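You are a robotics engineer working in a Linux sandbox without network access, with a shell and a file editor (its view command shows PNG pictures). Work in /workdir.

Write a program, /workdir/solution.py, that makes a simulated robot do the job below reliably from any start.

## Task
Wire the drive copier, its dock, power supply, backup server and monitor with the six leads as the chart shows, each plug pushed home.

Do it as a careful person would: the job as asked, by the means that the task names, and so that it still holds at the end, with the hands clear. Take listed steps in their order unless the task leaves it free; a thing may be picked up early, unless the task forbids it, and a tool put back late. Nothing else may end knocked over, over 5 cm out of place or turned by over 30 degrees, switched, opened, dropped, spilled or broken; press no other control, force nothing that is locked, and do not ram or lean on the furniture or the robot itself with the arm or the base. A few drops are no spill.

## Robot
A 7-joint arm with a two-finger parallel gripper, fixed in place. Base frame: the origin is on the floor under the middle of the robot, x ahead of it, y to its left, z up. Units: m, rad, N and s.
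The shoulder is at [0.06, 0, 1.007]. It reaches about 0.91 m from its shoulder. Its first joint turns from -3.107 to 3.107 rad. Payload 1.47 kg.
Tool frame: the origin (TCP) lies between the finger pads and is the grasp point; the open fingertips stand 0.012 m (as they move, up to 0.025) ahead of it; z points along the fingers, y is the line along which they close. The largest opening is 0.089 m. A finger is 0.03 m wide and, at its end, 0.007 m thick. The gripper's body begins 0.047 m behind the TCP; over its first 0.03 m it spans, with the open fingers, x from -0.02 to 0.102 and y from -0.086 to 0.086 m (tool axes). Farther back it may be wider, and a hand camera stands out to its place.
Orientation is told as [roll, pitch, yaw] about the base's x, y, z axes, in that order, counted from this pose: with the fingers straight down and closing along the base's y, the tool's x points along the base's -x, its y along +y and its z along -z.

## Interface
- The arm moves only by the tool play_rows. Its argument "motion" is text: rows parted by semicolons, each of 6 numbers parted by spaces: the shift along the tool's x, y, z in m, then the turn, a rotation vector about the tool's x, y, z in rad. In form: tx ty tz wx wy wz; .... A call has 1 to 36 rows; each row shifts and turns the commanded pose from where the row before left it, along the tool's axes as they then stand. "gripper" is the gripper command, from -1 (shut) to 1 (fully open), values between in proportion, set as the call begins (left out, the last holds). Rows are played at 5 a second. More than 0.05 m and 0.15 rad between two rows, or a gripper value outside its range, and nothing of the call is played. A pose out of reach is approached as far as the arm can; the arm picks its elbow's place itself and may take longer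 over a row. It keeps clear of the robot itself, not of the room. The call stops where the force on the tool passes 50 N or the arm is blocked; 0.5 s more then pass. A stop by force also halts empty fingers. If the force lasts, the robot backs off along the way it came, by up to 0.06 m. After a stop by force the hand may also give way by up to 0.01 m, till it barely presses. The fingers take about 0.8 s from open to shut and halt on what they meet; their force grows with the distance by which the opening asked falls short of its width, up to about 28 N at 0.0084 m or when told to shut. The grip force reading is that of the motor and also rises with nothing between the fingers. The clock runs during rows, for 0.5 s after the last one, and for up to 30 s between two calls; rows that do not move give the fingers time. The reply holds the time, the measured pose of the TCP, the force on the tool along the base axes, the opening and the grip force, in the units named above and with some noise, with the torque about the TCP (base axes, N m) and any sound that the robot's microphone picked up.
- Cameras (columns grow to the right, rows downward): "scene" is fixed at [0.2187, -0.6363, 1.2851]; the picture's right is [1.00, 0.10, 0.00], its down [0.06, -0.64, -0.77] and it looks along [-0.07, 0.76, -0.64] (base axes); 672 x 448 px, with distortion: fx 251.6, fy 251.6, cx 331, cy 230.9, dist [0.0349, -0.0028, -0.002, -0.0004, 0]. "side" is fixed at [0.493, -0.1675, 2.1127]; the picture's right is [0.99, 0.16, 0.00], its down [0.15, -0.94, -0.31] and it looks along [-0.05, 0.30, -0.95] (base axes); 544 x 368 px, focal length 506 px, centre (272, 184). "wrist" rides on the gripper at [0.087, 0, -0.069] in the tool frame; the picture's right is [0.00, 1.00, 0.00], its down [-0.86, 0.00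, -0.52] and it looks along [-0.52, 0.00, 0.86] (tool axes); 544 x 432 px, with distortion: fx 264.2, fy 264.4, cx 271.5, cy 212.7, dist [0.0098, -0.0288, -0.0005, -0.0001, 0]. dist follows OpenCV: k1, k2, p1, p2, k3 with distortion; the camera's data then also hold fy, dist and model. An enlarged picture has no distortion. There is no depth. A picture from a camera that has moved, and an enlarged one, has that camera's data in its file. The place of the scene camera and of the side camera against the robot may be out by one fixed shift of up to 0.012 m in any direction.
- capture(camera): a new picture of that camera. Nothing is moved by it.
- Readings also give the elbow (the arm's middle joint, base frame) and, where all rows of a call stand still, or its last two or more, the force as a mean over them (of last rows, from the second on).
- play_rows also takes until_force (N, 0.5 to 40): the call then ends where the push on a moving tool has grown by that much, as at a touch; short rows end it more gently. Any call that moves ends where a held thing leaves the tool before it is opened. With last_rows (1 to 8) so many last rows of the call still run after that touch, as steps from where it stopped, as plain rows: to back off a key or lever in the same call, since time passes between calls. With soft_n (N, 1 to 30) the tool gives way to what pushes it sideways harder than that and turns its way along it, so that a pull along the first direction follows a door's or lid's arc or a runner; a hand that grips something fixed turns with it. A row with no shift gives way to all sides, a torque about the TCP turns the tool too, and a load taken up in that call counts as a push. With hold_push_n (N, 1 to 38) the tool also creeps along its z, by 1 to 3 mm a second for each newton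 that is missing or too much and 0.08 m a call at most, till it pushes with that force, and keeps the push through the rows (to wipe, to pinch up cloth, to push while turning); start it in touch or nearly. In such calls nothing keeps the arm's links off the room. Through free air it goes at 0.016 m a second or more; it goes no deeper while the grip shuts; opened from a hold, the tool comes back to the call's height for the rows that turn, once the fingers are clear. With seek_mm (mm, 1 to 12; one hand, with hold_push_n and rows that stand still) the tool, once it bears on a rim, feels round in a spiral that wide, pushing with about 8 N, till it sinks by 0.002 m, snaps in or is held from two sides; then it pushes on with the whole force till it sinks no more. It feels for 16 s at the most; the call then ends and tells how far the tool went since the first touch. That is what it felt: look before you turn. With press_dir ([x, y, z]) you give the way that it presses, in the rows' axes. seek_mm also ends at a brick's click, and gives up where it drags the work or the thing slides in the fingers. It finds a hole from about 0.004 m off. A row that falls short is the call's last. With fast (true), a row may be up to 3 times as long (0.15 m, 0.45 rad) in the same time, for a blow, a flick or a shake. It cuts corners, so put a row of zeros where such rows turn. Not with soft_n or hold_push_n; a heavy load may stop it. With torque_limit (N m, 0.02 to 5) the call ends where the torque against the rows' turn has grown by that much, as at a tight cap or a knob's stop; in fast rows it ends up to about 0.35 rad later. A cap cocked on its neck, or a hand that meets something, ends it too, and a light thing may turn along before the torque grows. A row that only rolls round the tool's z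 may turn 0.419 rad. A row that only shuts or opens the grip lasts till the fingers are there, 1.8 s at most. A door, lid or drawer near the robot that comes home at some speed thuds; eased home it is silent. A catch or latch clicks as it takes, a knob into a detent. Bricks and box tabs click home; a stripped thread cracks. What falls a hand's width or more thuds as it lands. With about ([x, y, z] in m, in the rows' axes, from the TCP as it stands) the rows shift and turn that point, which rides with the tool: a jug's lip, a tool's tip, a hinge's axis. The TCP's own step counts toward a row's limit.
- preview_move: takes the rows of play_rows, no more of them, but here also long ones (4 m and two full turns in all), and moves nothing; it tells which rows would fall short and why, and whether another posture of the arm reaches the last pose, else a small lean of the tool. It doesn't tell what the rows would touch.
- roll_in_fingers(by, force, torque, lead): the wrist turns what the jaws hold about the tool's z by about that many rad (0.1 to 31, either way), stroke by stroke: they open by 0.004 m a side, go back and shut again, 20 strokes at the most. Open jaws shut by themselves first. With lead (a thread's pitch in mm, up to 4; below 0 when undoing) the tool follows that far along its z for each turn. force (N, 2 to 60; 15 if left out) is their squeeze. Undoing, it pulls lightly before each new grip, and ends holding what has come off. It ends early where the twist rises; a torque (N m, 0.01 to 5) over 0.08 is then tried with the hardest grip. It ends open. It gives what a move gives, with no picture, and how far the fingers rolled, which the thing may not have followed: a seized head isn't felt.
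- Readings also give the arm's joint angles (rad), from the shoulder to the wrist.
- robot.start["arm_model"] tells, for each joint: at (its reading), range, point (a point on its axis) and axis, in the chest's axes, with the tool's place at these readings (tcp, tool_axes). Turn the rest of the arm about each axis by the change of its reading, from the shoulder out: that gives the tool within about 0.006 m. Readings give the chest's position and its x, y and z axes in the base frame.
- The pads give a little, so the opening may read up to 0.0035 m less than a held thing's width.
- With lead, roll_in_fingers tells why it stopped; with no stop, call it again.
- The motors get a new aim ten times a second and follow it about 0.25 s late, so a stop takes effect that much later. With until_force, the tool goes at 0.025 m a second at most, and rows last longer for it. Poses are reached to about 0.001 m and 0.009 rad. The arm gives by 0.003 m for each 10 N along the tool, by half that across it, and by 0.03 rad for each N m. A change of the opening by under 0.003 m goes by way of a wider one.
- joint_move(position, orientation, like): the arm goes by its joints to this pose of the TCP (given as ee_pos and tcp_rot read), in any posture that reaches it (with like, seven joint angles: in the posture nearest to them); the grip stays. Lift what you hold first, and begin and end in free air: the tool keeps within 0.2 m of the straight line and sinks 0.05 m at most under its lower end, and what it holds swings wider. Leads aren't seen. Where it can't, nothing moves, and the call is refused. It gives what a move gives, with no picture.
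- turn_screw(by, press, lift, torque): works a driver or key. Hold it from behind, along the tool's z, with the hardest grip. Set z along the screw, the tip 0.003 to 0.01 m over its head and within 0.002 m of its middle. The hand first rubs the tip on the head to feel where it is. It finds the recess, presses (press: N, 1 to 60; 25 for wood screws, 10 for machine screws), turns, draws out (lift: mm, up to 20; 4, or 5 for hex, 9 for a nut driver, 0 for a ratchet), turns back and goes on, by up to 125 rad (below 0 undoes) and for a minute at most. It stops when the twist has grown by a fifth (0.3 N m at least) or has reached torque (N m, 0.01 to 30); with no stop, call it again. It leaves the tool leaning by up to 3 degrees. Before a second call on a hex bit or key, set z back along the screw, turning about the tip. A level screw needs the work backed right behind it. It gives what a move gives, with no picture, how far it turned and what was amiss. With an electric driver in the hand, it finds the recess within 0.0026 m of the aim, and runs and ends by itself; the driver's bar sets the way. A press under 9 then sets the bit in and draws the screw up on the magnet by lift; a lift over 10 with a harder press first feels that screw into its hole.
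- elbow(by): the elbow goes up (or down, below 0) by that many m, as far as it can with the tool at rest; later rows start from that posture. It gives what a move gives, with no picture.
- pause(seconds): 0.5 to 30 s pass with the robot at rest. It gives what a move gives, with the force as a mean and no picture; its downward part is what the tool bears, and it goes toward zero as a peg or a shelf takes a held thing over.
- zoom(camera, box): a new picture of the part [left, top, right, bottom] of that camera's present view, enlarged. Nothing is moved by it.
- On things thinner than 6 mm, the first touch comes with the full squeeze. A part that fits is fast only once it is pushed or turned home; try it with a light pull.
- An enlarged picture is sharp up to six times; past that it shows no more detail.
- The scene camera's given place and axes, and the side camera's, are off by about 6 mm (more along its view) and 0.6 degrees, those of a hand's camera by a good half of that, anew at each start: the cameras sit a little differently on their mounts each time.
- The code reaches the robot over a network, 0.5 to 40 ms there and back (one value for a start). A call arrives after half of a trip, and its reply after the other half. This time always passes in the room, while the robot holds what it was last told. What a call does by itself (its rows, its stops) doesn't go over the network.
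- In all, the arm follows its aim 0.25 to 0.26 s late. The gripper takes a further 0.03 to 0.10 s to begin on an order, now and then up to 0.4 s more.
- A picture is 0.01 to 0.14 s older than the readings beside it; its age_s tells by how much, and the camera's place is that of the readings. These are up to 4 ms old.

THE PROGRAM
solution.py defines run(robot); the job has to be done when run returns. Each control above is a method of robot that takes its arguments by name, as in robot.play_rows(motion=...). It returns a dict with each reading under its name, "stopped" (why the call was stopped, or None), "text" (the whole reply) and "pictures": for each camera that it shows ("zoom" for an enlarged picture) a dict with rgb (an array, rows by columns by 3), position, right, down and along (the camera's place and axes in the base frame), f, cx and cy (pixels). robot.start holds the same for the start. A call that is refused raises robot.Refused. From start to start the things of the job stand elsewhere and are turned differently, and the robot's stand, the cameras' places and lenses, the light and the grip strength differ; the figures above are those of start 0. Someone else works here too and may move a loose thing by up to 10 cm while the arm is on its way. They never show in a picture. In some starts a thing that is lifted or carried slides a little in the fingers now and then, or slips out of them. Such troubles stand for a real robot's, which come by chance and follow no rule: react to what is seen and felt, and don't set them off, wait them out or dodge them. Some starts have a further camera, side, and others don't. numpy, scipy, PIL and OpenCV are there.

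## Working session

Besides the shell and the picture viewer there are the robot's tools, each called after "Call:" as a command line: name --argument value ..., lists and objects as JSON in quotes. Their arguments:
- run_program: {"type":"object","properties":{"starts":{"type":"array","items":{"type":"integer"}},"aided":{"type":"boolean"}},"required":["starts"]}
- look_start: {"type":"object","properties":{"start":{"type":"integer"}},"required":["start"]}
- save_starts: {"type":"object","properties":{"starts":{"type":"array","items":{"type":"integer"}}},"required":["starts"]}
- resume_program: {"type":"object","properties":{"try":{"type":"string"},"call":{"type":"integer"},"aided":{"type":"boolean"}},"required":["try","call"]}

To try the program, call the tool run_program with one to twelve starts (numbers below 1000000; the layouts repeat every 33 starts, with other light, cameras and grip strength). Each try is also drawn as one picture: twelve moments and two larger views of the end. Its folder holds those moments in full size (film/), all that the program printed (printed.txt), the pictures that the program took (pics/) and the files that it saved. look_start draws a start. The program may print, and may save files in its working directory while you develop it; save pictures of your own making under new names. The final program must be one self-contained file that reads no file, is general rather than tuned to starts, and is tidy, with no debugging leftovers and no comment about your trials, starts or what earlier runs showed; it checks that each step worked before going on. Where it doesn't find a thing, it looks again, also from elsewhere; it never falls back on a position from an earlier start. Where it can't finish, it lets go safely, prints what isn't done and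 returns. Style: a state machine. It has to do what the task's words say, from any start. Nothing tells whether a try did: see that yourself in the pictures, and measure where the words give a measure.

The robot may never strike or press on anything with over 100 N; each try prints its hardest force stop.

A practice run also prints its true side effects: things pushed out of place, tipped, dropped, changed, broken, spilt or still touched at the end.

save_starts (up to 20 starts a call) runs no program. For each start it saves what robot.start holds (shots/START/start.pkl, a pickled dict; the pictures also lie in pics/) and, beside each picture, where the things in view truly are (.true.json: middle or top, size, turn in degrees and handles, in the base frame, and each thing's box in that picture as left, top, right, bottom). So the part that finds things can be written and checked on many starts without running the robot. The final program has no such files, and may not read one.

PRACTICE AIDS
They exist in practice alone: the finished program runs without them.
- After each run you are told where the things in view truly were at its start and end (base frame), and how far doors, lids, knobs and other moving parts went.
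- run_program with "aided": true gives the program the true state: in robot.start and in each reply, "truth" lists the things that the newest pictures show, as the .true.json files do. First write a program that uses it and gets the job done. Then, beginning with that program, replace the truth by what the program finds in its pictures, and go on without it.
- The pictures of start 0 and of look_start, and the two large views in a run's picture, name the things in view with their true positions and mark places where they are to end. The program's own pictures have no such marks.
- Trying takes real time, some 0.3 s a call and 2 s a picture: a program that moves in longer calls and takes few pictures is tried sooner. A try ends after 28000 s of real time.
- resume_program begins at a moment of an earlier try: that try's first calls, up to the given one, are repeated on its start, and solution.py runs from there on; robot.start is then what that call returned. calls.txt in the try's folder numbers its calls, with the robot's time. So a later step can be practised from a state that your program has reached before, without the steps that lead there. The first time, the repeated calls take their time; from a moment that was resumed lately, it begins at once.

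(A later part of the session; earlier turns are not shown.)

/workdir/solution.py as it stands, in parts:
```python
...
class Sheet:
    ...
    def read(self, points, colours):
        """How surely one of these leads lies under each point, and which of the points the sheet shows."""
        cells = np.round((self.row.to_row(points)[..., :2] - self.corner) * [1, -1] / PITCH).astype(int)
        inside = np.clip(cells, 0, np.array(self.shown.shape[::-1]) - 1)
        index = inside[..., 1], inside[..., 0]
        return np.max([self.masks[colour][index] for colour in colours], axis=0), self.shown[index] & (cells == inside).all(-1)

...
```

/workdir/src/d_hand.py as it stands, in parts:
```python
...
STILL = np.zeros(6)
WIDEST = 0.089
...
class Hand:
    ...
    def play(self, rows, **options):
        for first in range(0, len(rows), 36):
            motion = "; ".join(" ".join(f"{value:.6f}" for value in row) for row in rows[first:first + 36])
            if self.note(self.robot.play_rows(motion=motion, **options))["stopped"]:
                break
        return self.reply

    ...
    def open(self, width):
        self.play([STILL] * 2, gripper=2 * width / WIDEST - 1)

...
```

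```bash
cd /workdir && cat src/d_hand.py && cat src/g_job.py
```

```text
# ---------------------------------------------------------------- the arm

STILL = np.zeros(6)
WIDEST = 0.089
FREE_HEIGHT = USUAL_BENCH + 0.18


class Hand:
    """The arm, its gripper and its camera, with the readings of the last call."""

    def __init__(self, robot):
        self.robot, self.chain, self.sounds = robot, Chain(robot.start), ""
        self.note(robot.start)
        self.camera = View(robot.start["pictures"]["wrist"])
        self.camera_shift = self.axes.T @ (self.camera.origin - self.position)
        self.camera_axes = self.axes.T @ self.camera.axes
        self.mount = np.zeros(6)

    def note(self, reply):
        self.reply, self.width, self.joints = reply, reply["width"], np.array(reply["joint angles"])
        self.position, self.axes = np.array(reply["ee_pos"]), axes_of_reading(reply["tcp_rot"])
        self.sounds += "".join(line for line in reply.get("text", "").splitlines() if line.startswith("heard"))
        return reply

    def heard(self, sound):
        """Whether this sound was heard since the last time that was asked."""
        before, self.sounds = self.sounds, self.sounds.replace(sound, "")
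        return before != self.sounds

    def is_at(self, position, axes, slack=0.003):
        return np.linalg.norm(position - self.position) < slack and np.linalg.norm(turn_vector(axes.T @ self.axes)) < 0.04

    def play(self, rows, **options):
        for first in range(0, len(rows), 36):
            motion = "; ".join(" ".join(f"{value:.6f}" for value in row) for row in rows[first:first + 36])
            if self.note(self.robot.play_rows(motion=motion, **options))["stopped"]:
                break
        return self.reply

    def move(self, position, axes=None, step=0.04, still=1, **options):
        """Goes along a straight line, mending a miss once, and tells whether it got there."""
        axes = self.axes if axes is None else axes
        for _ in range(2):
            shift, twist = position - self.position, turn_vector(self.axes.T @ axes)
            count = int(max(np.linalg.norm(shift) / step, np.linalg.norm(twist) / 0.14)) + 1
            rows = [np.r_[(self.axes @ turn(twist * i / count)).T @ shift, twist] / count for i in range(count)]
            if self.play(rows + [STILL] * still, **options)["stopped"] or self.is_at(position, axes):
                break
        return self.is_at(position, axes, 0.005)

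    def joint_move(self, joints):
        position, axes = self.chain.forward(joints)[:2]
        try:
            self.note(self.robot.joint_move(position=position.tolist(), orientation=reading_of_axes(axes).tolist(),
                                            like=joints.tolist()))
        except self.robot.Refused:
            return False
        return self.is_at(position, axes, 0.01)

    def rise(self, height):
        if self.position[2] < height - 0.01:
            self.move(np.r_[self.position[:2], height], still=0)

    def swing_to(self, joints):
        """Goes into a posture from above, and tells whether it got there. A wide swing goes higher if it can."""
        position, axes = self.chain.forward(joints)[:2]
        for height in FREE_HEIGHT + np.array([0.06, 0.0] if np.abs(joints - self.joints).max() > 2 else [0.0]):
            over = self.chain.follow(joints, [(np.r_[position[:2], max(height, position[2])], axes)])
            if over is not None:
                self.rise(height)
                return self.joint_move(over) and (position[2] > height - 0.002 or self.move(position, axes, still=0))
        return False

    def swing(self, position, axes, postures=None):
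        """Goes through free air to a pose, in a roomy posture; tells whether it got there."""
        postures = list(self.chain.postures(position, axes)) if postures is None else postures
        postures = sorted(postures, key=lambda q: np.sum((q - self.joints) ** 2) + 2 * np.sum(q[[2, 4]] ** 2))
        if any(self.swing_to(joints) for joints in postures[:4]):
            return True
        between = (self.position + position) / 2 - self.chain.shoulder
        rest = np.array([yaw_of(between), -0.2, 0.0, 2.1, 0.0, 1.2, 0.0])
        return bool(postures) and self.swing_to(rest) and self.swing_to(postures[0])

    def open(self, width):
        self.play([STILL] * 2, gripper=2 * width / WIDEST - 1)

    def settle(self):
        self.note(self.robot.pause(seconds=0.5))

    def give_way(self):
        """Goes along with a cable that tugs at the fingers, till it is slack."""
        for _ in range(3):
            self.settle()
            tug = np.array(self.reply["mean force"]) * [1, 1, 0]
            strength = float(np.linalg.norm(tug))
            if strength < 1.0:
                break
            self.move(self.position + 0.025 * tug / strength, step=0.005, until_force=min(strength + 2, 10))

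    def slip_free(self):
        """Rises in short steps, so that a loop of cable that has caught on a finger slides off before it grows taut."""
        for height in np.arange(self.position[2] + 0.02, FREE_HEIGHT + 0.03, 0.02):
            self.give_way()
            self.move(np.r_[self.position[:2], height], step=0.01, still=0)

    def pose_for_camera(self, origin, axes):
        return origin - axes @ self.camera_shift, axes

    def perch(self, target, distance, yaws, tilts, has_room=lambda position, axes: True):
        """Puts the camera where it has the target in the clear part of its picture; tells whether it could."""
        for tilt, yaw in product(tilts, yaws):
            axes = hand_axes(yaw, tilt)
            pose = self.pose_for_camera(target - distance * axes @ self.camera_axes @ [0.0, -0.3, 1.0], axes)
            if has_room(*pose) and self.swing(*pose):
                self.settle()
                return True
        return False

    def look(self, points=None):
        """A view from the hand: the whole picture, or enlarged around the points."""
        if points is None:
            return View(self.robot.capture(camera="wrist")["pictures"]["wrist"], self.mount)
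        self.camera.given_origin = self.position + self.axes @ self.camera_shift
        self.camera.given_axes = self.axes @ self.camera_axes
        self.camera.set_mount(self.mount)
        pixels = self.camera.project(points)
        low = np.clip(pixels.min(0), 0, self.camera.size - 60)
        box = np.r_[low, np.clip(pixels.max(0), low + 60, self.camera.size)].astype(int).tolist()
        return View(self.robot.zoom(camera="wrist", box=box)["pictures"]["zoom"], self.mount)


# ---------------------------------------------------------------- the job

# Other things being equal, the leads go in this order, so that finished loops seldom cover loose leads.
ORDER = ("red", "white", "purple", "black", "yellow", "green")
PORTS = {port: colour for colour, ports in CHART.items() for port in ports}
LOOP_DEPTH = 0.195

# How much higher than its socket each further push of a plug comes in.
PUSHES = (0.0, 0.0, -0.0035, 0.0035)
MOST_TRIES, MOST_CHECKS, MOST_REFUSALS = 30, 7, 6

# The widest gap at which a plug counts as home, the one at which it gets another push, and the gaps and skews to look for.
HOME, SNUG = 0.0025, 0.0014
LOOSENINGS = ((0.0, 0), (0.005, 0), (0.01, 0), (0.002, 12), (0.002, -12), (0.004, 25), (0.004, -25))


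class Job:
    """The state machine. Each state is a method that gives the next state, or None at the end."""

    def __init__(self, robot):
        self.hand = Hand(robot)
        self.devices, self.row = None, None
        self.plugged, self.seated, self.proud, self.sheets, self.loose = set(), set(), {}, [], {}
        self.tries, self.pulls, self.snags, self.tips, self.reseats = (Counter() for _ in range(5))
        self.failed, self.rests = ({colour: [] for colour in CHART} for _ in range(2))
        self.searches, self.checks, self.pushes, self.refusals, self.way = 0, 0, 0, 0, []
        self.port, self.plug, self.room, self.plan, self.held = (None,) * 5

    # What is known of the bench

    def socket(self, port):
        return self.devices[port[0]].socket(port[1])

    def plug_at_home(self, port):
        return Plug(PORTS[port], self.socket(port) - HALF_BODY * self.row.inward, level_axes(self.row.yaw))

    def free_ports(self, colour):
        return [port for port in CHART[colour] if port not in self.seated]

    def room_around(self, plug):
        return Room(self.row, [self.row.to_row(self.socket(port))[0] for port in self.seated],
                    [other for plugs in self.loose.values() for other in plugs if other is not plug])

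    def planner(self, sheets):
        colour, socket = self.plug.colour, self.socket(self.port)
        return Planner(self.hand.chain, self.room, sheets, self.plug, socket, self.failed[colour], self.rests[colour])

    def plan_to_draw_in(self, colour, depth):
        """Plans to draw a lead in from the bench's edge, if it comes that near to it; tells whether there is a plan."""
        ends = [end for end in (sheet.outermost(colour) for sheet in self.sheets) if end]
        gaps = [self.row.to_row(end.middle - 0.018 * end.axes[:, 0])[1] - BENCH_EDGE for end in ends]
        if min(gaps, default=np.inf) < depth:
            self.plug, self.port = ends[np.argmin(gaps)], min(self.free_ports(colour), key=self.tries.__getitem__)
            self.room = self.room_around(self.plug)
            self.plan = self.planner(self.sheets).by_cable(overhang=0.11 * (min(gaps) < 0.01))
        return self.plan is not None

    def sway(self):
        """The way to tip a plug that lies on its side: at first the way it leans, and after two tries the other."""
        return (-1) ** (self.tips[self.plug.colour] // 2 + int(self.plug.roll < -deg(6)))

    def close_view(self, plug, distance, yaws, tilts):
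        """A list of one enlarged view of a plug, or of none if the hand can't get there."""
        hand = self.hand
        if hand.perch(plug.middle, distance, yaws, deg(tilts), lambda *pose: self.room.clearance(*pose, hand.width) > 0.02):
            return [hand.look(plug.surroundings(0.05))]
        return []

    def measure(self, plug, views):
        """The plug as the views show it. Unless it plainly lies flat, it is also looked at from the side."""
        flat = plug.rolled() if plug.on_side else copy(plug)
        if flat.refine(views, LYING) >= 0.88:
            return flat
        views = views + self.close_view(plug, 0.24, plug.yaw + deg([90, -90, 60, -60, 120, -120]), (45, 36, 53))
        propped = flat.in_any_attitude(views, self.row.foot)
        return propped if propped.fit > flat.refine(views, LYING) + 0.04 else flat

    def is_seated(self, plug, view):
        """Whether what seems to lie on the bench is a plug in its socket."""
        seen = [view.on_plane(view.project(self.plug_at_home(port).middle), plug.middle, UP)[0]
                for port in CHART[plug.colour] if port in self.seated]
        return any(np.linalg.norm(point - plug.middle) < 0.018 for point in seen)

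    def loose_plugs(self, sheets, colour):
        return distinct([plug for sheet in sheets for plug in sheet.plugs(colour) if not self.is_seated(plug, sheet.view)])

    def scan(self, places, reach, distance, tilts):
        """Looks over the bench from above these places along the row, and notes the loose plugs."""
        hand, row, self.sheets = self.hand, self.row, []
        for place in sorted(places, key=lambda place: abs(place - row.to_row(hand.position)[0])):
            target = row.from_row(np.array([place, -0.145, 0]))
            if hand.perch(target, distance, row.yaw + deg([0, 15, -15]), deg(tilts)):
                for side in (-1, 1):
                    box = np.array(list(product((place, place + side * reach), (-0.32, 0.02), [0])))
                    self.sheets.append(Sheet(hand.look(row.from_row(box)), row))
        self.loose = {colour: self.loose_plugs(self.sheets, colour)[:len(self.free_ports(colour))]
                      for colour in CHART if self.free_ports(colour)}

    def next_plug(self, colour):
        """The lead's plug that goes next, with its socket, such that its loop won't cross itself."""
        plugs, ports = self.loose[colour], self.free_ports(colour)
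        if len(plugs) == 1:
            plug = plugs[0]
            return plug, min(ports, key=lambda port: np.linalg.norm(self.socket(port) - plug.middle) + self.tries[port] // 7)
        left = plugs[0].axes[:, 1] + plugs[1].axes[:, 1]
        pairs = zip(sorted(plugs, key=lambda plug: -plug.middle @ left), ports)
        return min(pairs, key=lambda pair: self.tries[pair[1]] // 5 - pair[0].middle @ self.row.inward)

    def urgency(self, colour):
        """Lower for a lead that is begun, that lies free, and whose loop won't come down on other plugs."""
        setbacks = len(self.failed[colour])
        if len(self.free_ports(colour)) == 1:
            return 3 * setbacks - 12
        left, right = (self.row.to_row(self.socket(port))[0] for port in CHART[colour])
        angles = np.linspace(0, np.pi, 60)
        places = (left + right + (right - left) * np.cos(angles)) / 2
        loop = self.row.from_row(np.c_[places, -LOOP_DEPTH * np.sin(angles), 0 * angles])
        others = [plug for other in other_leads(colour) for plug in self.loose.get(other, [])]
        gaps = [min(np.linalg.norm(loop - plug.middle + back * plug.axes[:, 0], axis=1).min() for back in (0, 0.035))
                for plug in others]
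        return (1.2 * ORDER.index(colour) + 2 * np.sum(np.exp(-(np.array(gaps) / 0.035) ** 2)) + 1.5 * setbacks
                + 2 * sum(entanglement(self.sheets, plug) for plug in self.loose[colour]))

    # What is in the hand

    def holds(self, plug):
        """Whether the fingers stand as they do on this plug. A square one may be held across its corners."""
        widest = plug.width * np.sqrt(2) if plug.is_square else plug.width
        slack = 0.0009 if 0 < abs(plug.width - plug.height) < 0.003 else 0.0014
        return plug.width - slack < self.hand.width < widest + slack

    def plug_in_hand(self):
        return self.held.at(self.hand.position + self.hand.axes @ self.held.middle, self.hand.axes @ self.held.axes)

    def measure_in_hand(self):
        """The held plug in the tool's axes, as the hand's camera sees it."""
        hand, plug = self.hand, self.plug_in_hand()
        view = hand.look(plug.surroundings(0.03))
        if hand.width > plug.width + 0.001:
            plug.width += (hand.width - plug.width) * (1 - 2 * plug.rounding / plug.width)
        plug.width -= 0.0003
        guesses = [plug.at(plug.middle + slide * plug.axes[:, 0], plug.axes) for slide in (0, -0.006, 0.006)]
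        seen = between_pads(max(guesses, key=lambda guess: guess.refine([view], SLIDING)), hand.position, hand.axes)
        seen.width = self.held.width
        return seen

    def goes(self, poses):
        """Carries the plug through the poses; stops where the lead tugs or the plug is lost."""
        hand = self.hand
        for position, axes in poses:
< truncated lines 284-345 >
...inly_seen = sum(plug.fit > 0.65 for plug in self.loose[colour])
            if plainly_seen < len(self.free_ports(colour)) and self.plan_to_draw_in(colour, 0.01):
                self.tries[self.port] += 1
                return self.grasp
        laid_down = place and [plug for plug in self.loose[place.colour] if np.linalg.norm(plug.middle - place.middle) < 0.08]
        colour = min(leads, key=self.urgency)
        if laid_down and self.tries[self.port] < MOST_TRIES:
            self.plug = min(laid_down, key=lambda plug: np.linalg.norm(plug.middle - place.middle))
        elif self.loose[colour]:
            self.plug, self.port = self.next_plug(colour)
        else:
            self.plug, self.port = None, min(self.free_ports(colour), key=self.tries.__getitem__)
        self.tries[self.port] += 1
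        return self.inspect if self.plug else self.search

    def search(self):
        """Looks more closely for a missing plug; failing that, plans to stir its lead."""
        colour, tries = PORTS[self.port], self.tries[self.port]
        self.scan(np.array([-0.37, -0.03, 0.31]) + 0.04 * (tries % 3 - 1), 0.21, 0.38, np.roll((15, 30, 5, 45), tries // 2))
        if self.loose[colour]:
            self.plug = self.loose[colour][0]
            return self.inspect
        if self.plan_to_draw_in(colour, -BENCH_EDGE):
            return self.grasp
        self.failed[colour].append(self.socket(self.port))
        return self.choose

    def inspect(self):
        """Measures the chosen plug from above and from aslant, and plans how to take it."""
        plug, failed = self.plug, self.failed[self.plug.colour]
        self.room = self.room_around(plug)
        yaws = [plug.yaw, self.row.yaw, yaw_of(plug.middle - self.hand.chain.shoulder)]
        views = self.close_view(plug, 0.21, yaws, (12, 22, 0)) + self.close_view(plug, 0.26, yaws, (45, 53, 36))
        sheets = [Sheet(view, self.row) for view in views]
        found = [other for other in self.loose_plugs(sheets, plug.colour) if np.linalg.norm(other.middle - plug.middle) < 0.02]
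        measured = self.measure((found + [plug])[0], views) if views else None
        sheets = sheets[:1] + self.sheets
        if measured and measured.fit > (0.4 if found else 0.7):
            self.plug = measured
            planner, sway = self.planner(sheets), self.sway()
            limit = 4.3 + 2.5 * self.pulls[plug.colour] - 0.7 * len(failed) - 3 * self.snags[self.port]
            self.plan = (planner.by_body(limit, sway) or planner.by_cable()
                         or planner.by_body(np.inf, sway) or planner.by_body(12, -sway))
        if self.plan is not None:
            return self.grasp
        again = any(np.linalg.norm(point - plug.middle) < 0.01 for point in failed)
        failed.append(plug.middle)
        return self.stir if again else self.survey

    def stir(self):
        """Plans to move a plug that can't be made out or reached: by the cable behind it, or by any part of its lead."""
        self.plug = facing_from_cable(self.sheets, self.plug)
        self.plan = self.planner(self.sheets).by_cable()
        return self.grasp if self.plan or self.plan_to_draw_in(self.plug.colour, -BENCH_EDGE) else self.survey

    def grasp(self):
        hand, grasp, by_cable = self.hand, self.plan.grasp, self.plan.pull is not None
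        self.way = []
        hand.open(grasp.opening)
        if not hand.swing(np.r_[grasp.position[:2], FREE_HEIGHT], grasp.axes, [self.plan.joints]):
            return self.give_up
        if hand.move(grasp.position + 0.025 * UP, grasp.axes, step=0.02, still=2):
            hand.move(grasp.position - 0.002 * by_cable * UP, grasp.axes, step=0.003, until_force=3)
        if hand.position[2] - grasp.position[2] > (0.002 if by_cable else 0.005):
            return self.give_up
        if hand.reply["stopped"] and not by_cable:
            hand.move(hand.position + 0.001 * UP)
        hand.play([STILL] * 5, gripper=-1)
        if by_cable:
            return self.pull_cable if 0.0012 < hand.width < 0.0075 else self.give_up
        other_face = not self.holds(self.plug) and self.holds(self.plug.rolled())
        self.plug = self.plug.rolled() if other_face else self.plug
        self.held = between_pads(self.plug, hand.position, hand.axes, grasp.style.along)
        if not (self.holds(self.plug) or 0.008 < hand.width < self.plug.width + 0.0045):
            return self.give_up
        return self.rethink if other_face or self.plan.place is None and not self.holds(self.plug) else self.carry

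    def rethink(self):
        """Plans to lay down a plug that can't go in as it is held."""
        self.plug = self.plug_in_hand()
        planner, grasp = self.planner(self.sheets), self.plan.grasp.as_it_is(self.hand, self.held)
        plan = planner.to_rest(grasp, self.sway()) or planner.to_rest(grasp, -self.sway())
        if plan is None:
            return self.put_back
        self.failed[self.plug.colour].append(self.plan.grasp.position)
        self.plan, self.way = plan, []
        return self.carry

    def give_up(self):
        self.failed[self.plug.colour].append(self.plan.grasp.position)
        self.let_go()
        self.plan = None
        return self.survey

    def pull_cable(self):
        """Draws a plug into the open by its cable."""
        hand, start = self.hand, self.hand.position
        hand.move(start + DRAG_HEIGHT * UP, step=0.005, until_force=4)
        hand.move(start + DRAG_HEIGHT * UP + self.plan.pull, step=0.005, until_force=4)
        hand.give_way()
        hand.move(np.r_[hand.position[:2], start[2] + 0.002], step=0.003, until_force=3)
        self.pulls[self.plug.colour] += 1
        self.let_go()
        return self.survey

    def carry(self):
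        hand, place = self.hand, self.plan.place
        goal = (self.socket(self.port), self.plan.socket_axes) if place is None else (place.middle, level_axes(place.yaw))
        if not self.goes(way_aloft(self.room, self.held, hand.position, hand.axes, *goal)):
            if hand.width > 0.006 and hand.reply["stopped"]:
                self.snags[self.port] += 1
            elif hand.width > 0.006:
                hand.chain.dead_ends.append(hand.joints)
            return self.put_back
        self.pushes = 0
        return self.align if place is None else self.lay_down

    def lay_down(self):
        hand, place = self.hand, self.plan.place
        self.goes(way_down(self.held, place))
        hand.move(*pose_holding(self.held, place.middle + 0.0005 * UP, place.axes), step=0.003, until_force=3)
        self.tips[place.colour] += place.on_side
        self.rests[place.colour].append(place.middle)
        self.let_go()
        return self.survey

    def put_back(self):
        """Takes a plug that can't go on back the way it came, and sets it down."""
        hand = self.hand
        for position, axes in reversed(self.way[1:4]):
            if hand.width < 0.006 or not hand.move(position, axes, step=0.02, until_force=6):
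                break
        if hand.width > 0.006:
            drop = self.plug_in_hand().middle[2] - self.plug.height / 2 - self.row.foot[2]
            hand.move(hand.position - drop * UP, step=0.004, until_force=3)
        return self.give_up

    def align(self):
        """Brings the plug before its socket and makes up for any slide in the fingers."""
        if not self.goes([self.pose_before_socket(0.022)]):
            return self.put_back
        self.hand.settle()
        held, seen = self.held, self.measure_in_hand()
        if self.pushes and seen.fit < 0.42:
            return self.put_back
        slide, _, rise = held.axes.T @ (seen.middle + HALF_BODY * (seen.axes[:, 0] - held.axes[:, 0]) - held.middle)
        if seen.fit > 0.55:
            moved = abs(rise) > 0.0035 or np.linalg.norm(turn_vector(seen.axes @ held.axes.T)) > deg(10)
            self.held = seen if moved or self.pushes == 1 else held.at(held.middle + slide * held.axes[:, 0], held.axes)
        return self.push if self.goes([self.pose_before_socket(0.003)]) else self.put_back

    def push(self):
        hand = self.hand
        if self.press([STILL] * 3, 20, seek_mm=5 if self.pushes == 0 else 6):
            return self.release
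        part_way_in = hand.width > 0.006 and -0.004 < self.gap(self.port, self.plug_in_hand()) < self.plug.tip - 0.004
        if part_way_in and self.rock_home():
            return self.release
        hand.move(hand.position - 0.02 * self.row.inward, step=0.004)
        self.pushes += 1
        if hand.width < 0.006:
            return self.give_up
        return self.align if self.pushes < len(PUSHES) and self.holds(self.plug) else self.rethink

    def release(self):
        colour = self.plug.colour
        self.seated.add(self.port)
        self.plugged.add(self.port)
        self.failed[colour], self.rests[colour] = [], []
        self.pulls[colour] = self.tips[colour] = self.snags[self.port] = 0
        self.withdraw()
        return self.survey

    def gap(self, port, plug):
        """How far a plug's nose stands from the front of its device."""
        return (self.socket(port) - plug.middle - HALF_BODY * plug.axes[:, 0]) @ self.row.inward

    def needs_push(self, port, plug):
        """Whether a plug in a socket is not home, or is not snug and has not been pushed often already."""
        gap, askew = self.gap(port, plug), abs(wrap(plug.yaw - self.row.yaw)) > deg(6)
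        return gap > HOME or gap > SNUG and self.reseats[port] < 2 or askew and self.reseats[port] == 0

    def ways_to_reseat(self):
        """Grasps of the plug as it stands in its socket, each with the axes to push it in.

        Those come first for which the hand has room and the arm has reach; to gain reach, the hand may lean.
        """
        plug, home, room, ways = self.plug, self.plug_at_home(self.port), self.room_around(None), []
        hold = plug.middle - (0.002 + 0.018 * abs(wrap(plug.yaw - self.row.yaw))) * plug.axes[:, 0] - 0.004 * UP
        for lean, style in product(deg([0, 3, -3, 6, -6]), PLAIN_STYLES):
            grasp = Grasp(plug.at(hold, level_axes(plug.yaw + lean)), style, self.row.foot[2])
            axes = level_axes(self.row.yaw + lean)
            poses = (grasp.position, grasp.axes), pose_holding(grasp.held, home.middle, axes)
            reach = min(self.hand.chain.spare_reach(*pose) for pose in poses)
            ways.append((min(reach, 0.015) + min(room.clearance(grasp.position, grasp.axes, grasp.opening), 0.001), grasp, axes))
        return [way[1:] for way in sorted(ways, key=lambda way: -way[0])]

    def plugs_at(self, device):
        """The plugs that are seen in a device's sockets, by their ports."""
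        hand, room, plugs = self.hand, self.room_around(None), {}
        ports = [(device.name, label) for label in device.sockets if (device.name, label) in self.plugged]
        for tilts, swings in (((15, 25, 35, 45), (0, 20, -20)), ((45, 35, 53), (30, -30, 0))):
            unseen = [port for port in ports if port not in plugs]
            if unseen and hand.perch(device.foot + SOCKET_HEIGHT * UP - 0.02 * device.inward, 0.27, device.yaw + deg(swings),
                                     deg(tilts), lambda *pose: room.clearance(*pose, hand.width) > 0.02):
                for port in unseen:
                    home = self.plug_at_home(port)
                    view = hand.look(home.surroundings(0.032))
                    poses = [(gap, level_axes(device.yaw + deg(skew))) for gap, skew in LOOSENINGS]
                    guesses = [home.at(self.socket(port) - (HALF_BODY + gap) * axes[:, 0], axes) for gap, axes in poses]
                    plug = max(guesses, key=lambda guess: guess.refine([view], SEATED))
                    if plug.fit > 0.45:
                        plugs[port] = plug
        return plugs

    def verify(self):
        """Looks at every plug that was put in, to see that it still is home."""
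        self.checks += 1
        devices = sorted(self.devices.values(), key=lambda device: device.place)
        plugs = {port: plug for device in devices for port, plug in self.plugs_at(device).items()}
        self.seated, self.plan = {port for port, plug in plugs.items() if self.gap(port, plug) < HOME}, None
        self.proud = {port: plug for port, plug in plugs.items() if self.needs_push(port, plug)}
        if self.checks >= MOST_CHECKS:
            return self.finish
        if self.proud:
            return self.reseat
        pending = [port for port in PORTS if port not in self.seated and self.tries[port] < MOST_TRIES]
        return self.survey if pending else self.finish

    def reseat(self):
        """Takes hold of a plug that stands out of its socket or askew in it, sets it straight and pushes it home again."""
        hand = self.hand
        self.port, self.plug = self.proud.popitem()
        self.reseats[self.port] += 1
        self.seated.discard(self.port)
        gap = self.gap(self.port, self.plug)
        hand.open(self.plug.width + 0.012)
        grasp, axes = next(((grasp, axes) for grasp, axes in self.ways_to_reseat()[:5]
                            if hand.swing(grasp.position + 0.06 * UP - 0.02 * self.row.inward, grasp.axes)), (None, None))
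        if grasp is not None:
            hand.move(grasp.position, grasp.axes, step=0.004, until_force=3)
            if np.linalg.norm(hand.position - grasp.position) < 0.005:
                hand.play([STILL] * 5, gripper=-1)
            if abs(hand.width - self.plug.width) < 0.004:
                self.held = between_pads(self.plug, hand.position, hand.axes)
                middle = self.socket(self.port) - (HALF_BODY + gap) * self.row.inward
                hand.move(*pose_holding(self.held, middle, axes), step=0.002, until_force=15)
                if not self.press([STILL] * 8, 20) and gap > HOME:
                    self.rock_home()
            self.withdraw()
        return self.reseat if self.proud else self.verify

    def finish(self):
        for (device, label), colour in PORTS.items():
            if (device, label) not in self.seated:
                print(f"Not done: the {colour} lead is not in the {device}'s {label} socket.")
        self.hand.rise(FREE_HEIGHT + 0.05)
        return None

    def after_refusal(self, state):
        """The state that follows one in which the robot refused a call. What the hand holds is set down first."""
        self.refusals += 1
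        if state == self.finish:
            return None
        if state in (self.rethink, self.carry, self.lay_down, self.align, self.push):
            return self.put_back
        if state in (self.grasp, self.pull_cable, self.put_back):
            return self.give_up
        return self.verify if self.row and self.refusals < MOST_REFUSALS else self.finish


def run(robot):
    job = Job(robot)
    state = job.find_row
    while state is not None:
        try:
            state = state()
        except robot.Refused:
            state = job.after_refusal(state)
```

```bash
cd /workdir && sed -n 150,218p src/g_job.py; sed -n 883,884p runs/040_start217/dev.txt; grep -n "^ *75[5-7]" runs/040_start217/calls.txt | cut -c1-500
```

```text
        """Carries the plug through the poses; stops where the lead tugs or the plug is lost."""
        hand = self.hand
        for position, axes in poses:
            self.way.append((hand.position, hand.axes))
            if not hand.move(position, axes, step=0.02, until_force=min(4 + 2 * self.snags[self.port], 12)) or hand.width < 0.006:
                return False
        return True

    def let_go(self):
        hand = self.hand
        hand.open(max(hand.width + 0.008, self.plan.grasp.opening))
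        if abs(hand.axes[2, 1]) > 0.3:
            hand.move(hand.position - 0.035 * hand.axes[:, 2], step=0.005, still=0)
        hand.move(hand.position + 0.06 * UP, step=0.015, still=0)
        hand.slip_free()

    def withdraw(self):
        """Lets go of a plug in its socket and draws back along the fingers, so that a loop of cable slides off them."""
        hand = self.hand
        hand.open(max(hand.width, self.plug.width) + 0.008)
        hand.move(hand.position - 0.10 * hand.axes[:, 2], step=0.012, still=0)

    def pose_before_socket(self, gap):
        axes = self.plan.socket_axes
        tip = self.socket(self.port) - gap * self.row.inward + PUSHES[self.pushes] * UP
        return pose_holding(self.held, tip - (HALF_BODY + self.plug.tip) * axes[:, 0], axes)

    def press(self, rows, force, **options):
        """Presses the held plug toward the devices; tells whether it snapped in."""
        self.hand.heard("snap")
        self.hand.play(rows, hold_push_n=force, press_dir=(self.hand.axes.T @ self.row.inward).tolist(), **options)
        return self.hand.heard("snap")

    def rock_home(self):
        """Presses a plug that is part of the way in, and rocks it about its nose."""
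        swings = [np.r_[0, 0, 0, deg(1.5) * self.held.axes[:, axis] * way]
                  for axis in (1, 2) for way in (1, 1, -1, -1, -1, -1, 1, 1)]
        nose = self.held.middle + HALF_BODY * self.held.axes[:, 0]
        return self.press([STILL] * 5, 28) or self.press([STILL] * 3 + swings + [STILL] * 2, 28, about=nose.tolist())

    # The states

    def find_row(self):
        self.searches += 1
        copier = find_copier(self.hand)
        self.devices = None if copier is None else map_fronts(self.hand, copier)
        if self.devices is None:
            return self.find_row if self.searches < 3 else self.finish
        self.row = self.devices["copier"]
        return self.survey

    def survey(self):
        if self.hand.heard("pop") or len(self.seated) == len(PORTS):
            return self.verify
        self.scan((-0.27, 0.24), 0.28, 0.42, (15, 5, 25, 35, 45))
        return self.choose

    def choose(self):
        """Takes a plug that hangs over the edge first, then one that was just laid down, then the most urgent lead."""
        place, self.plan = self.plan and self.plan.place, None
        leads = [colour for colour in self.loose if min(self.tries[port] for port in self.free_ports(colour)) < MOST_TRIES]
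        if not leads:
            return self.verify
        for colour in leads:
            plainly_seen = sum(plug.fit > 0.65 for plug in self.loose[colour])
            if plainly_seen < len(self.free_ports(colour)) and self.plan_to_draw_in(colour, 0.01):
                self.tries[self.port] += 1
                return self.grasp
        laid_down = place and [plug for plug in self.loose[place.colour] if np.linalg.norm(plug.middle - place.middle) < 0.08]
   #756 play_rows open<withdraw<release t 1219.9 p [0.6156, 0.2963, 0.7941] F [-2.7, -0.6, 0.0] w 0.0178 q [-0.1  0.8  0.8  1.9  1.3 -0.2 -1.9] STOP ['stopped in row 1: the force on the tool passed its limit at 50 N (the readings are from after the stop); the commanded pose is now the measured one']
   #757 play_rows move<withdraw<release t 1221.1 p [0.6067, 0.2864, 0.8171] F [1.5, 0.2, 1.6] w 0.0159 q [-0.2  0.7  0.8  2.   1.4 -0.2 -1.8] STOP ['stopped in row 4: the held thing left the tool; the commanded pose is now the measured one']
755:755 1218.3 s play_rows
756:756 1219.9 s play_rows
757:757 1221.1 s play_rows
```

```bash
cd /workdir && grep -h -B4 "open<withdraw<release" runs/040_start21[2-7]/dev.txt | grep "play_rows" | awk '{$1=$1};1' | sed -e 's/ q \[[^]]*\]//' | cut -c1-150 | head -60; grep -c "passed its limit" runs/0[23]*/dev.txt runs/040*/dev.txt | grep -v ":0"
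```

```text
#85 play_rows press<push t 126.5 p [0.3408, 0.4355, 0.8001] F [-1.2, -0.9, -0.9] w 0.0121 STOP ['the tool went since the first touch: [0.0058, 0.0069,
#86 play_rows open<withdraw<release t 127.6 p [0.3408, 0.4354, 0.8001] F [-0.2, 0.2, -0.1] w 0.0201
#115 play_rows press<push t 186.8 p [0.2784, 0.4978, 0.7994] F [-0.5, -2.1, 0.0] w 0.0121 STOP ['the tool went since the first touch: [0.0049, 0.0052,
#116 play_rows open<withdraw<release t 187.9 p [0.2784, 0.4978, 0.7994] F [-0.1, 0.7, -0.3] w 0.0201
#193 play_rows press<push t 320.9 p [0.4745, 0.297, 0.7972] F [-2.1, -1.7, 0.5] w 0.0168 STOP ['the tool went since the first touch: [0.0052, 0.0051, 
#194 play_rows open<withdraw<release t 322.1 p [0.4745, 0.2973, 0.7963] F [0.3, 0.2, -0.1] w 0.0247
#230 play_rows press<rock_home<_r<push t 393.9 p [0.2069, 0.5688, 0.7979] F [-19.0, -21.5, 5.0] w 0.0171 ['heard: snap']
#231 play_rows open<withdraw<release t 395.9 p [0.2069, 0.5688, 0.798] F [-0.4, 0.1, 0.6] w 0.0248
#265 play_rows press<push t 449.8 p [0.7574, 0.0206, 0.7994] F [-1.7, -0.7, 1.1] w 0.0209 STOP ['the tool went since the first touch: [0.006, 0.0057, 
#266 play_rows open<withdraw<release t 451.0 p [0.7579, 0.0206, 0.7992] F [-0.3, 0.0, -0.4] w 0.0288
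#299 play_rows press<push t 514.4 p [0.5818, 0.1926, 0.7996] F [0.0, -0.8, -0.2] w 0.0205 STOP ['the tool went since the first touch: [0.0081, 0.0094,
#300 play_rows open<withdraw<release t 515.5 p [0.5818, 0.1926, 0.7996] F [-0.2, -0.6, 0.0] w 0.0289
#340 play_rows press<push t 578.8 p [0.4408, 0.335, 0.7997] F [-0.5, -0.1, -1.3] w 0.0121 STOP ['the tool went since the first touch: [0.0067, 0.0073,
#341 play_rows open<withdraw<release t 580.0 p [0.4408, 0.335, 0.7998] F [0.1, -0.4, 0.2] w 0.0196
#374 play_rows press<push t 632.1 p [0.3779, 0.3956, 0.7984] F [-1.2, -0.1, 0.5] w 0.0122 STOP ['the tool went since the first touch: [0.0058, 0.0055,
#375 play_rows open<withdraw<release t 633.3 p [0.3779, 0.3956, 0.7983] F [0.6, -0.2, -1.6] w 0.0201
#456 play_rows press<push t 754.4 p [0.6571, 0.1115, 0.7938] F [-1.2, -0.8, 0.0] w 0.0151 STOP ['the tool went since the first touch: [0.008, 0.0085, 
#457 play_rows open<withdraw<release t 755.5 p [0.6571, 0.1115, 0.7938] F [0.3, 0.1, -0.6] w 0.0226
#490 play_rows press<push t 808.8 p [0.545, 0.2264, 0.7974] F [-0.7, -0.4, 0.1] w 0.0147 STOP ['the tool went since the first touch: [0.0066, 0.0064, 
#491 play_rows open<withdraw<release t 809.9 p [0.5449, 0.2263, 0.7974] F [-0.5, 0.1, 0.6] w 0.0228
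#525 play_rows press<push t 873.4 p [0.5082, 0.2604, 0.7963] F [-1.0, -0.5, 1.0] w 0.0169 STOP ['the tool went since the first touch: [0.0057, 0.0067,
#526 play_rows open<withdraw<release t 874.5 p [0.5082, 0.2604, 0.7963] F [0.9, -0.3, 0.1] w 0.0246
#561 play_rows press<push t 935.0 p [0.2423, 0.5323, 0.7977] F [-0.6, -0.2, -0.5] w 0.0169 STOP ['the tool went since the first touch: [0.0054, 0.0058
#562 play_rows open<withdraw<release t 936.2 p [0.2423, 0.5323, 0.7977] F [-0.1, 0.1, 0.3] w 0.0248
#174 play_rows press<push t 244.2 p [0.4958, -0.2753, 0.7964] F [-1.1, 0.0, 0.0] w 0.0173 STOP ['the tool went since the first touch: [0.0073, -0.0002
#175 play_rows open<withdraw<release t 245.4 p [0.4958, -0.2753, 0.7964] F [0.2, -0.5, 0.2] w 0.0248
#208 play_rows press<push t 297.6 p [0.4965, 0.105, 0.7956] F [-1.3, 0.0, 0.1] w 0.0174 STOP ['the tool went since the first touch: [0.0066, 0.0, 0.00
#209 play_rows open<withdraw<release t 298.7 p [0.4964, 0.105, 0.7956] F [-0.2, 0.7, -0.2] w 0.0248
#242 play_rows press<push t 361.9 p [0.4978, -0.0824, 0.7966] F [-0.8, 0.8, 1.0] w 0.0121 STOP ['the tool went since the first touch: [0.0076, 0.0005,
#243 play_rows open<withdraw<release t 363.0 p [0.4978, -0.0825, 0.7967] F [0.3, -0.6, -0.2] w 0.0201
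#277 play_rows press<push t 429.5 p [0.4951, 0.0053, 0.797] F [0.2, -0.5, -1.9] w 0.0121 STOP ['the tool went since the first touch: [0.0093, -0.0003,
#278 play_rows open<withdraw<release t 430.6 p [0.4951, 0.0053, 0.797] F [-1.2, 0.3, -0.3] w 0.0203
#356 play_rows press<push t 550.5 p [0.4994, -0.6672, 0.7991] F [-0.7, -0.6, 0.2] w 0.0209 STOP ['out of reach, approached as far as the arm can: row 
#357 play_rows open<withdraw<release t 551.6 p [0.4994, -0.6672, 0.7991] F [-1.2, 0.7, -1.5] w 0.0288
#390 play_rows press<push t 607.9 p [0.5012, -0.4259, 0.7985] F [-1.0, 0.2, -1.4] w 0.0208 STOP ['the tool went since the first touch: [0.0092, 0.0004
#391 play_rows open<withdraw<release t 609.0 p [0.5012, -0.426, 0.7986] F [0.5, 0.1, -0.2] w 0.0288
#429 play_rows press<push t 668.4 p [0.4959, -0.2255, 0.7973] F [-1.8, 0.4, 1.7] w 0.012 STOP ['the tool went since the first touch: [0.0077, -0.0003,
#430 play_rows open<withdraw<release t 669.5 p [0.4959, -0.2255, 0.7973] F [0.0, -0.6, -0.4] w 0.0204
#463 play_rows press<push t 733.2 p [0.499, -0.1369, 0.7981] F [-1.4, 0.0, 0.9] w 0.0121 STOP ['the tool went since the first touch: [0.0106, 0.0006, 
#464 play_rows open<withdraw<release t 734.4 p [0.4989, -0.1369, 0.7981] F [-0.2, 0.4, 0.0] w 0.0198
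#550 play_rows press<push t 860.8 p [0.4976, -0.5354, 0.7965] F [-0.8, 0.0, -0.8] w 0.0148 STOP ['the tool went since the first touch: [0.0121, -0.000
#551 play_rows open<withdraw<release t 861.9 p [0.4975, -0.5353, 0.7965] F [-0.3, -0.8, 0.6] w 0.0237
#584 play_rows press<push t 914.9 p [0.4945, -0.3742, 0.7942] F [0.0, -0.3, -0.3] w 0.0148 STOP ['the tool went since the first touch: [0.0067, 0.0013
#585 play_rows open<withdraw<release t 916.0 p [0.4945, -0.3742, 0.7942] F [0.6, -0.5, -0.7] w 0.0229
#618 play_rows press<push t 973.4 p [0.4955, -0.3251, 0.796] F [-0.5, -0.5, 1.5] w 0.0173 STOP ['the tool went since the first touch: [0.0073, 0.0004,
#619 play_rows open<withdraw<release t 974.5 p [0.4955, -0.3252, 0.796] F [-0.1, 0.7, 0.2] w 0.0252
#652 play_rows press<push t 1023.6 p [0.4979, 0.055, 0.7967] F [-0.4, -0.2, 0.9] w 0.0173 STOP ['the tool went since the first touch: [0.0076, 0.0, 0.
#653 play_rows open<withdraw<release t 1024.7 p [0.4979, 0.0549, 0.7967] F [0.6, 0.8, 0.0] w 0.0249
#144 play_rows press<push t 210.5 p [0.4744, 0.3666, 0.7949] F [-0.3, -0.1, -0.7] w 0.0171 STOP ['the tool went since the first touch: [0.0056, 0.0045
#145 play_rows open<withdraw<release t 211.7 p [0.4744, 0.3666, 0.7949] F [-0.6, 0.1, -0.4] w 0.0249
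#180 play_rows press<push t 267.1 p [0.2058, 0.638, 0.7991] F [-0.8, -1.0, 0.1] w 0.0168 STOP ['the tool went since the first touch: [0.0054, 0.0065, 
#181 play_rows open<withdraw<release t 268.3 p [0.2056, 0.6381, 0.7981] F [1.3, -0.5, -0.2] w 0.0246
#218 play_rows press<push t 335.2 p [0.339, 0.5053, 0.7985] F [-1.3, -1.2, 0.9] w 0.012 STOP ['the tool went since the first touch: [0.0051, 0.0059, 0
#219 play_rows open<withdraw<release t 336.3 p [0.339, 0.5053, 0.7985] F [-0.1, 0.1, 0.3] w 0.0201
#301 play_rows press<push t 464.3 p [0.2772, 0.5686, 0.795] F [-1.2, -0.8, -0.6] w 0.0123 STOP ['the tool went since the first touch: [0.0065, 0.0065,
#302 play_rows open<withdraw<release t 465.4 p [0.2772, 0.5686, 0.795] F [0.1, -0.1, 0.3] w 0.0199
#337 play_rows press<push t 520.2 p [0.7563, 0.0897, 0.7987] F [-1.4, -0.3, 1.2] w 0.0209 STOP ['the tool went since the first touch: [0.0062, 0.0058,
#338 play_rows open<withdraw<release t 521.3 p [0.7563, 0.0896, 0.7987] F [0.4, -0.4, 0.6] w 0.0292
#375 play_rows press<push t 580.5 p [0.5817, 0.2628, 0.798] F [-0.1, -1.1, -0.6] w 0.0208 STOP ['the tool went since the first touch: [0.0062, 0.0064,
#376 play_rows open<withdraw<release t 581.6 p [0.5817, 0.2628, 0.7981] F [-0.1, 0.4, -0.7] w 0.029
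runs/020_start107/dev.txt:1
runs/020_start110/dev.txt:2
runs/020_start115/dev.txt:1
runs/020_start116/dev.txt:1
runs/040_start217/dev.txt:1
```

```bash
cd /workdir && python3 - <<'E'
import re
p='src/d_hand.py'
s=open(p).read()
old="""    def open(self, width):
        self.play([STILL] * 2, gripper=2 * width / WIDEST - 1)
"""
new="""    def open(self, width):
        \"\"\"Opens the fingers to a width. A stop by force halts them, so the order is then given once more.\"\"\"
        for _ in range(2):
            if not self.play([STILL] * 2, gripper=2 * width / WIDEST - 1)["stopped"]:
                break
"""
assert s.count(old)==1
open(p,'w').write(s.replace(old,new))
E
rm -rf src_v10; cp -r src src_v10; ./mk.sh final; grep -n "open(\|pickle\|import " solution.py | head -30; awk 'length>130' solution.py | wc -l
```

```text
1779 solution.py
12:from collections import Counter, namedtuple
13:from copy import copy
14:from functools import cache, cached_property
15:from heapq import heappop, heappush
16:from itertools import islice, product, takewhile
18:import cv2
19:import numpy as np
20:from scipy.optimize import least_squares
21:from scipy.spatial.transform import Rotation
839:    def open(self, width):
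1447:        hand.open(max(hand.width + 0.008, self.plan.grasp.opening))
1456:        hand.open(max(hand.width, self.plug.width) + 0.008)
1559:        hand.open(grasp.opening)
1737:        hand.open(self.plug.width + 0.012)
0
```

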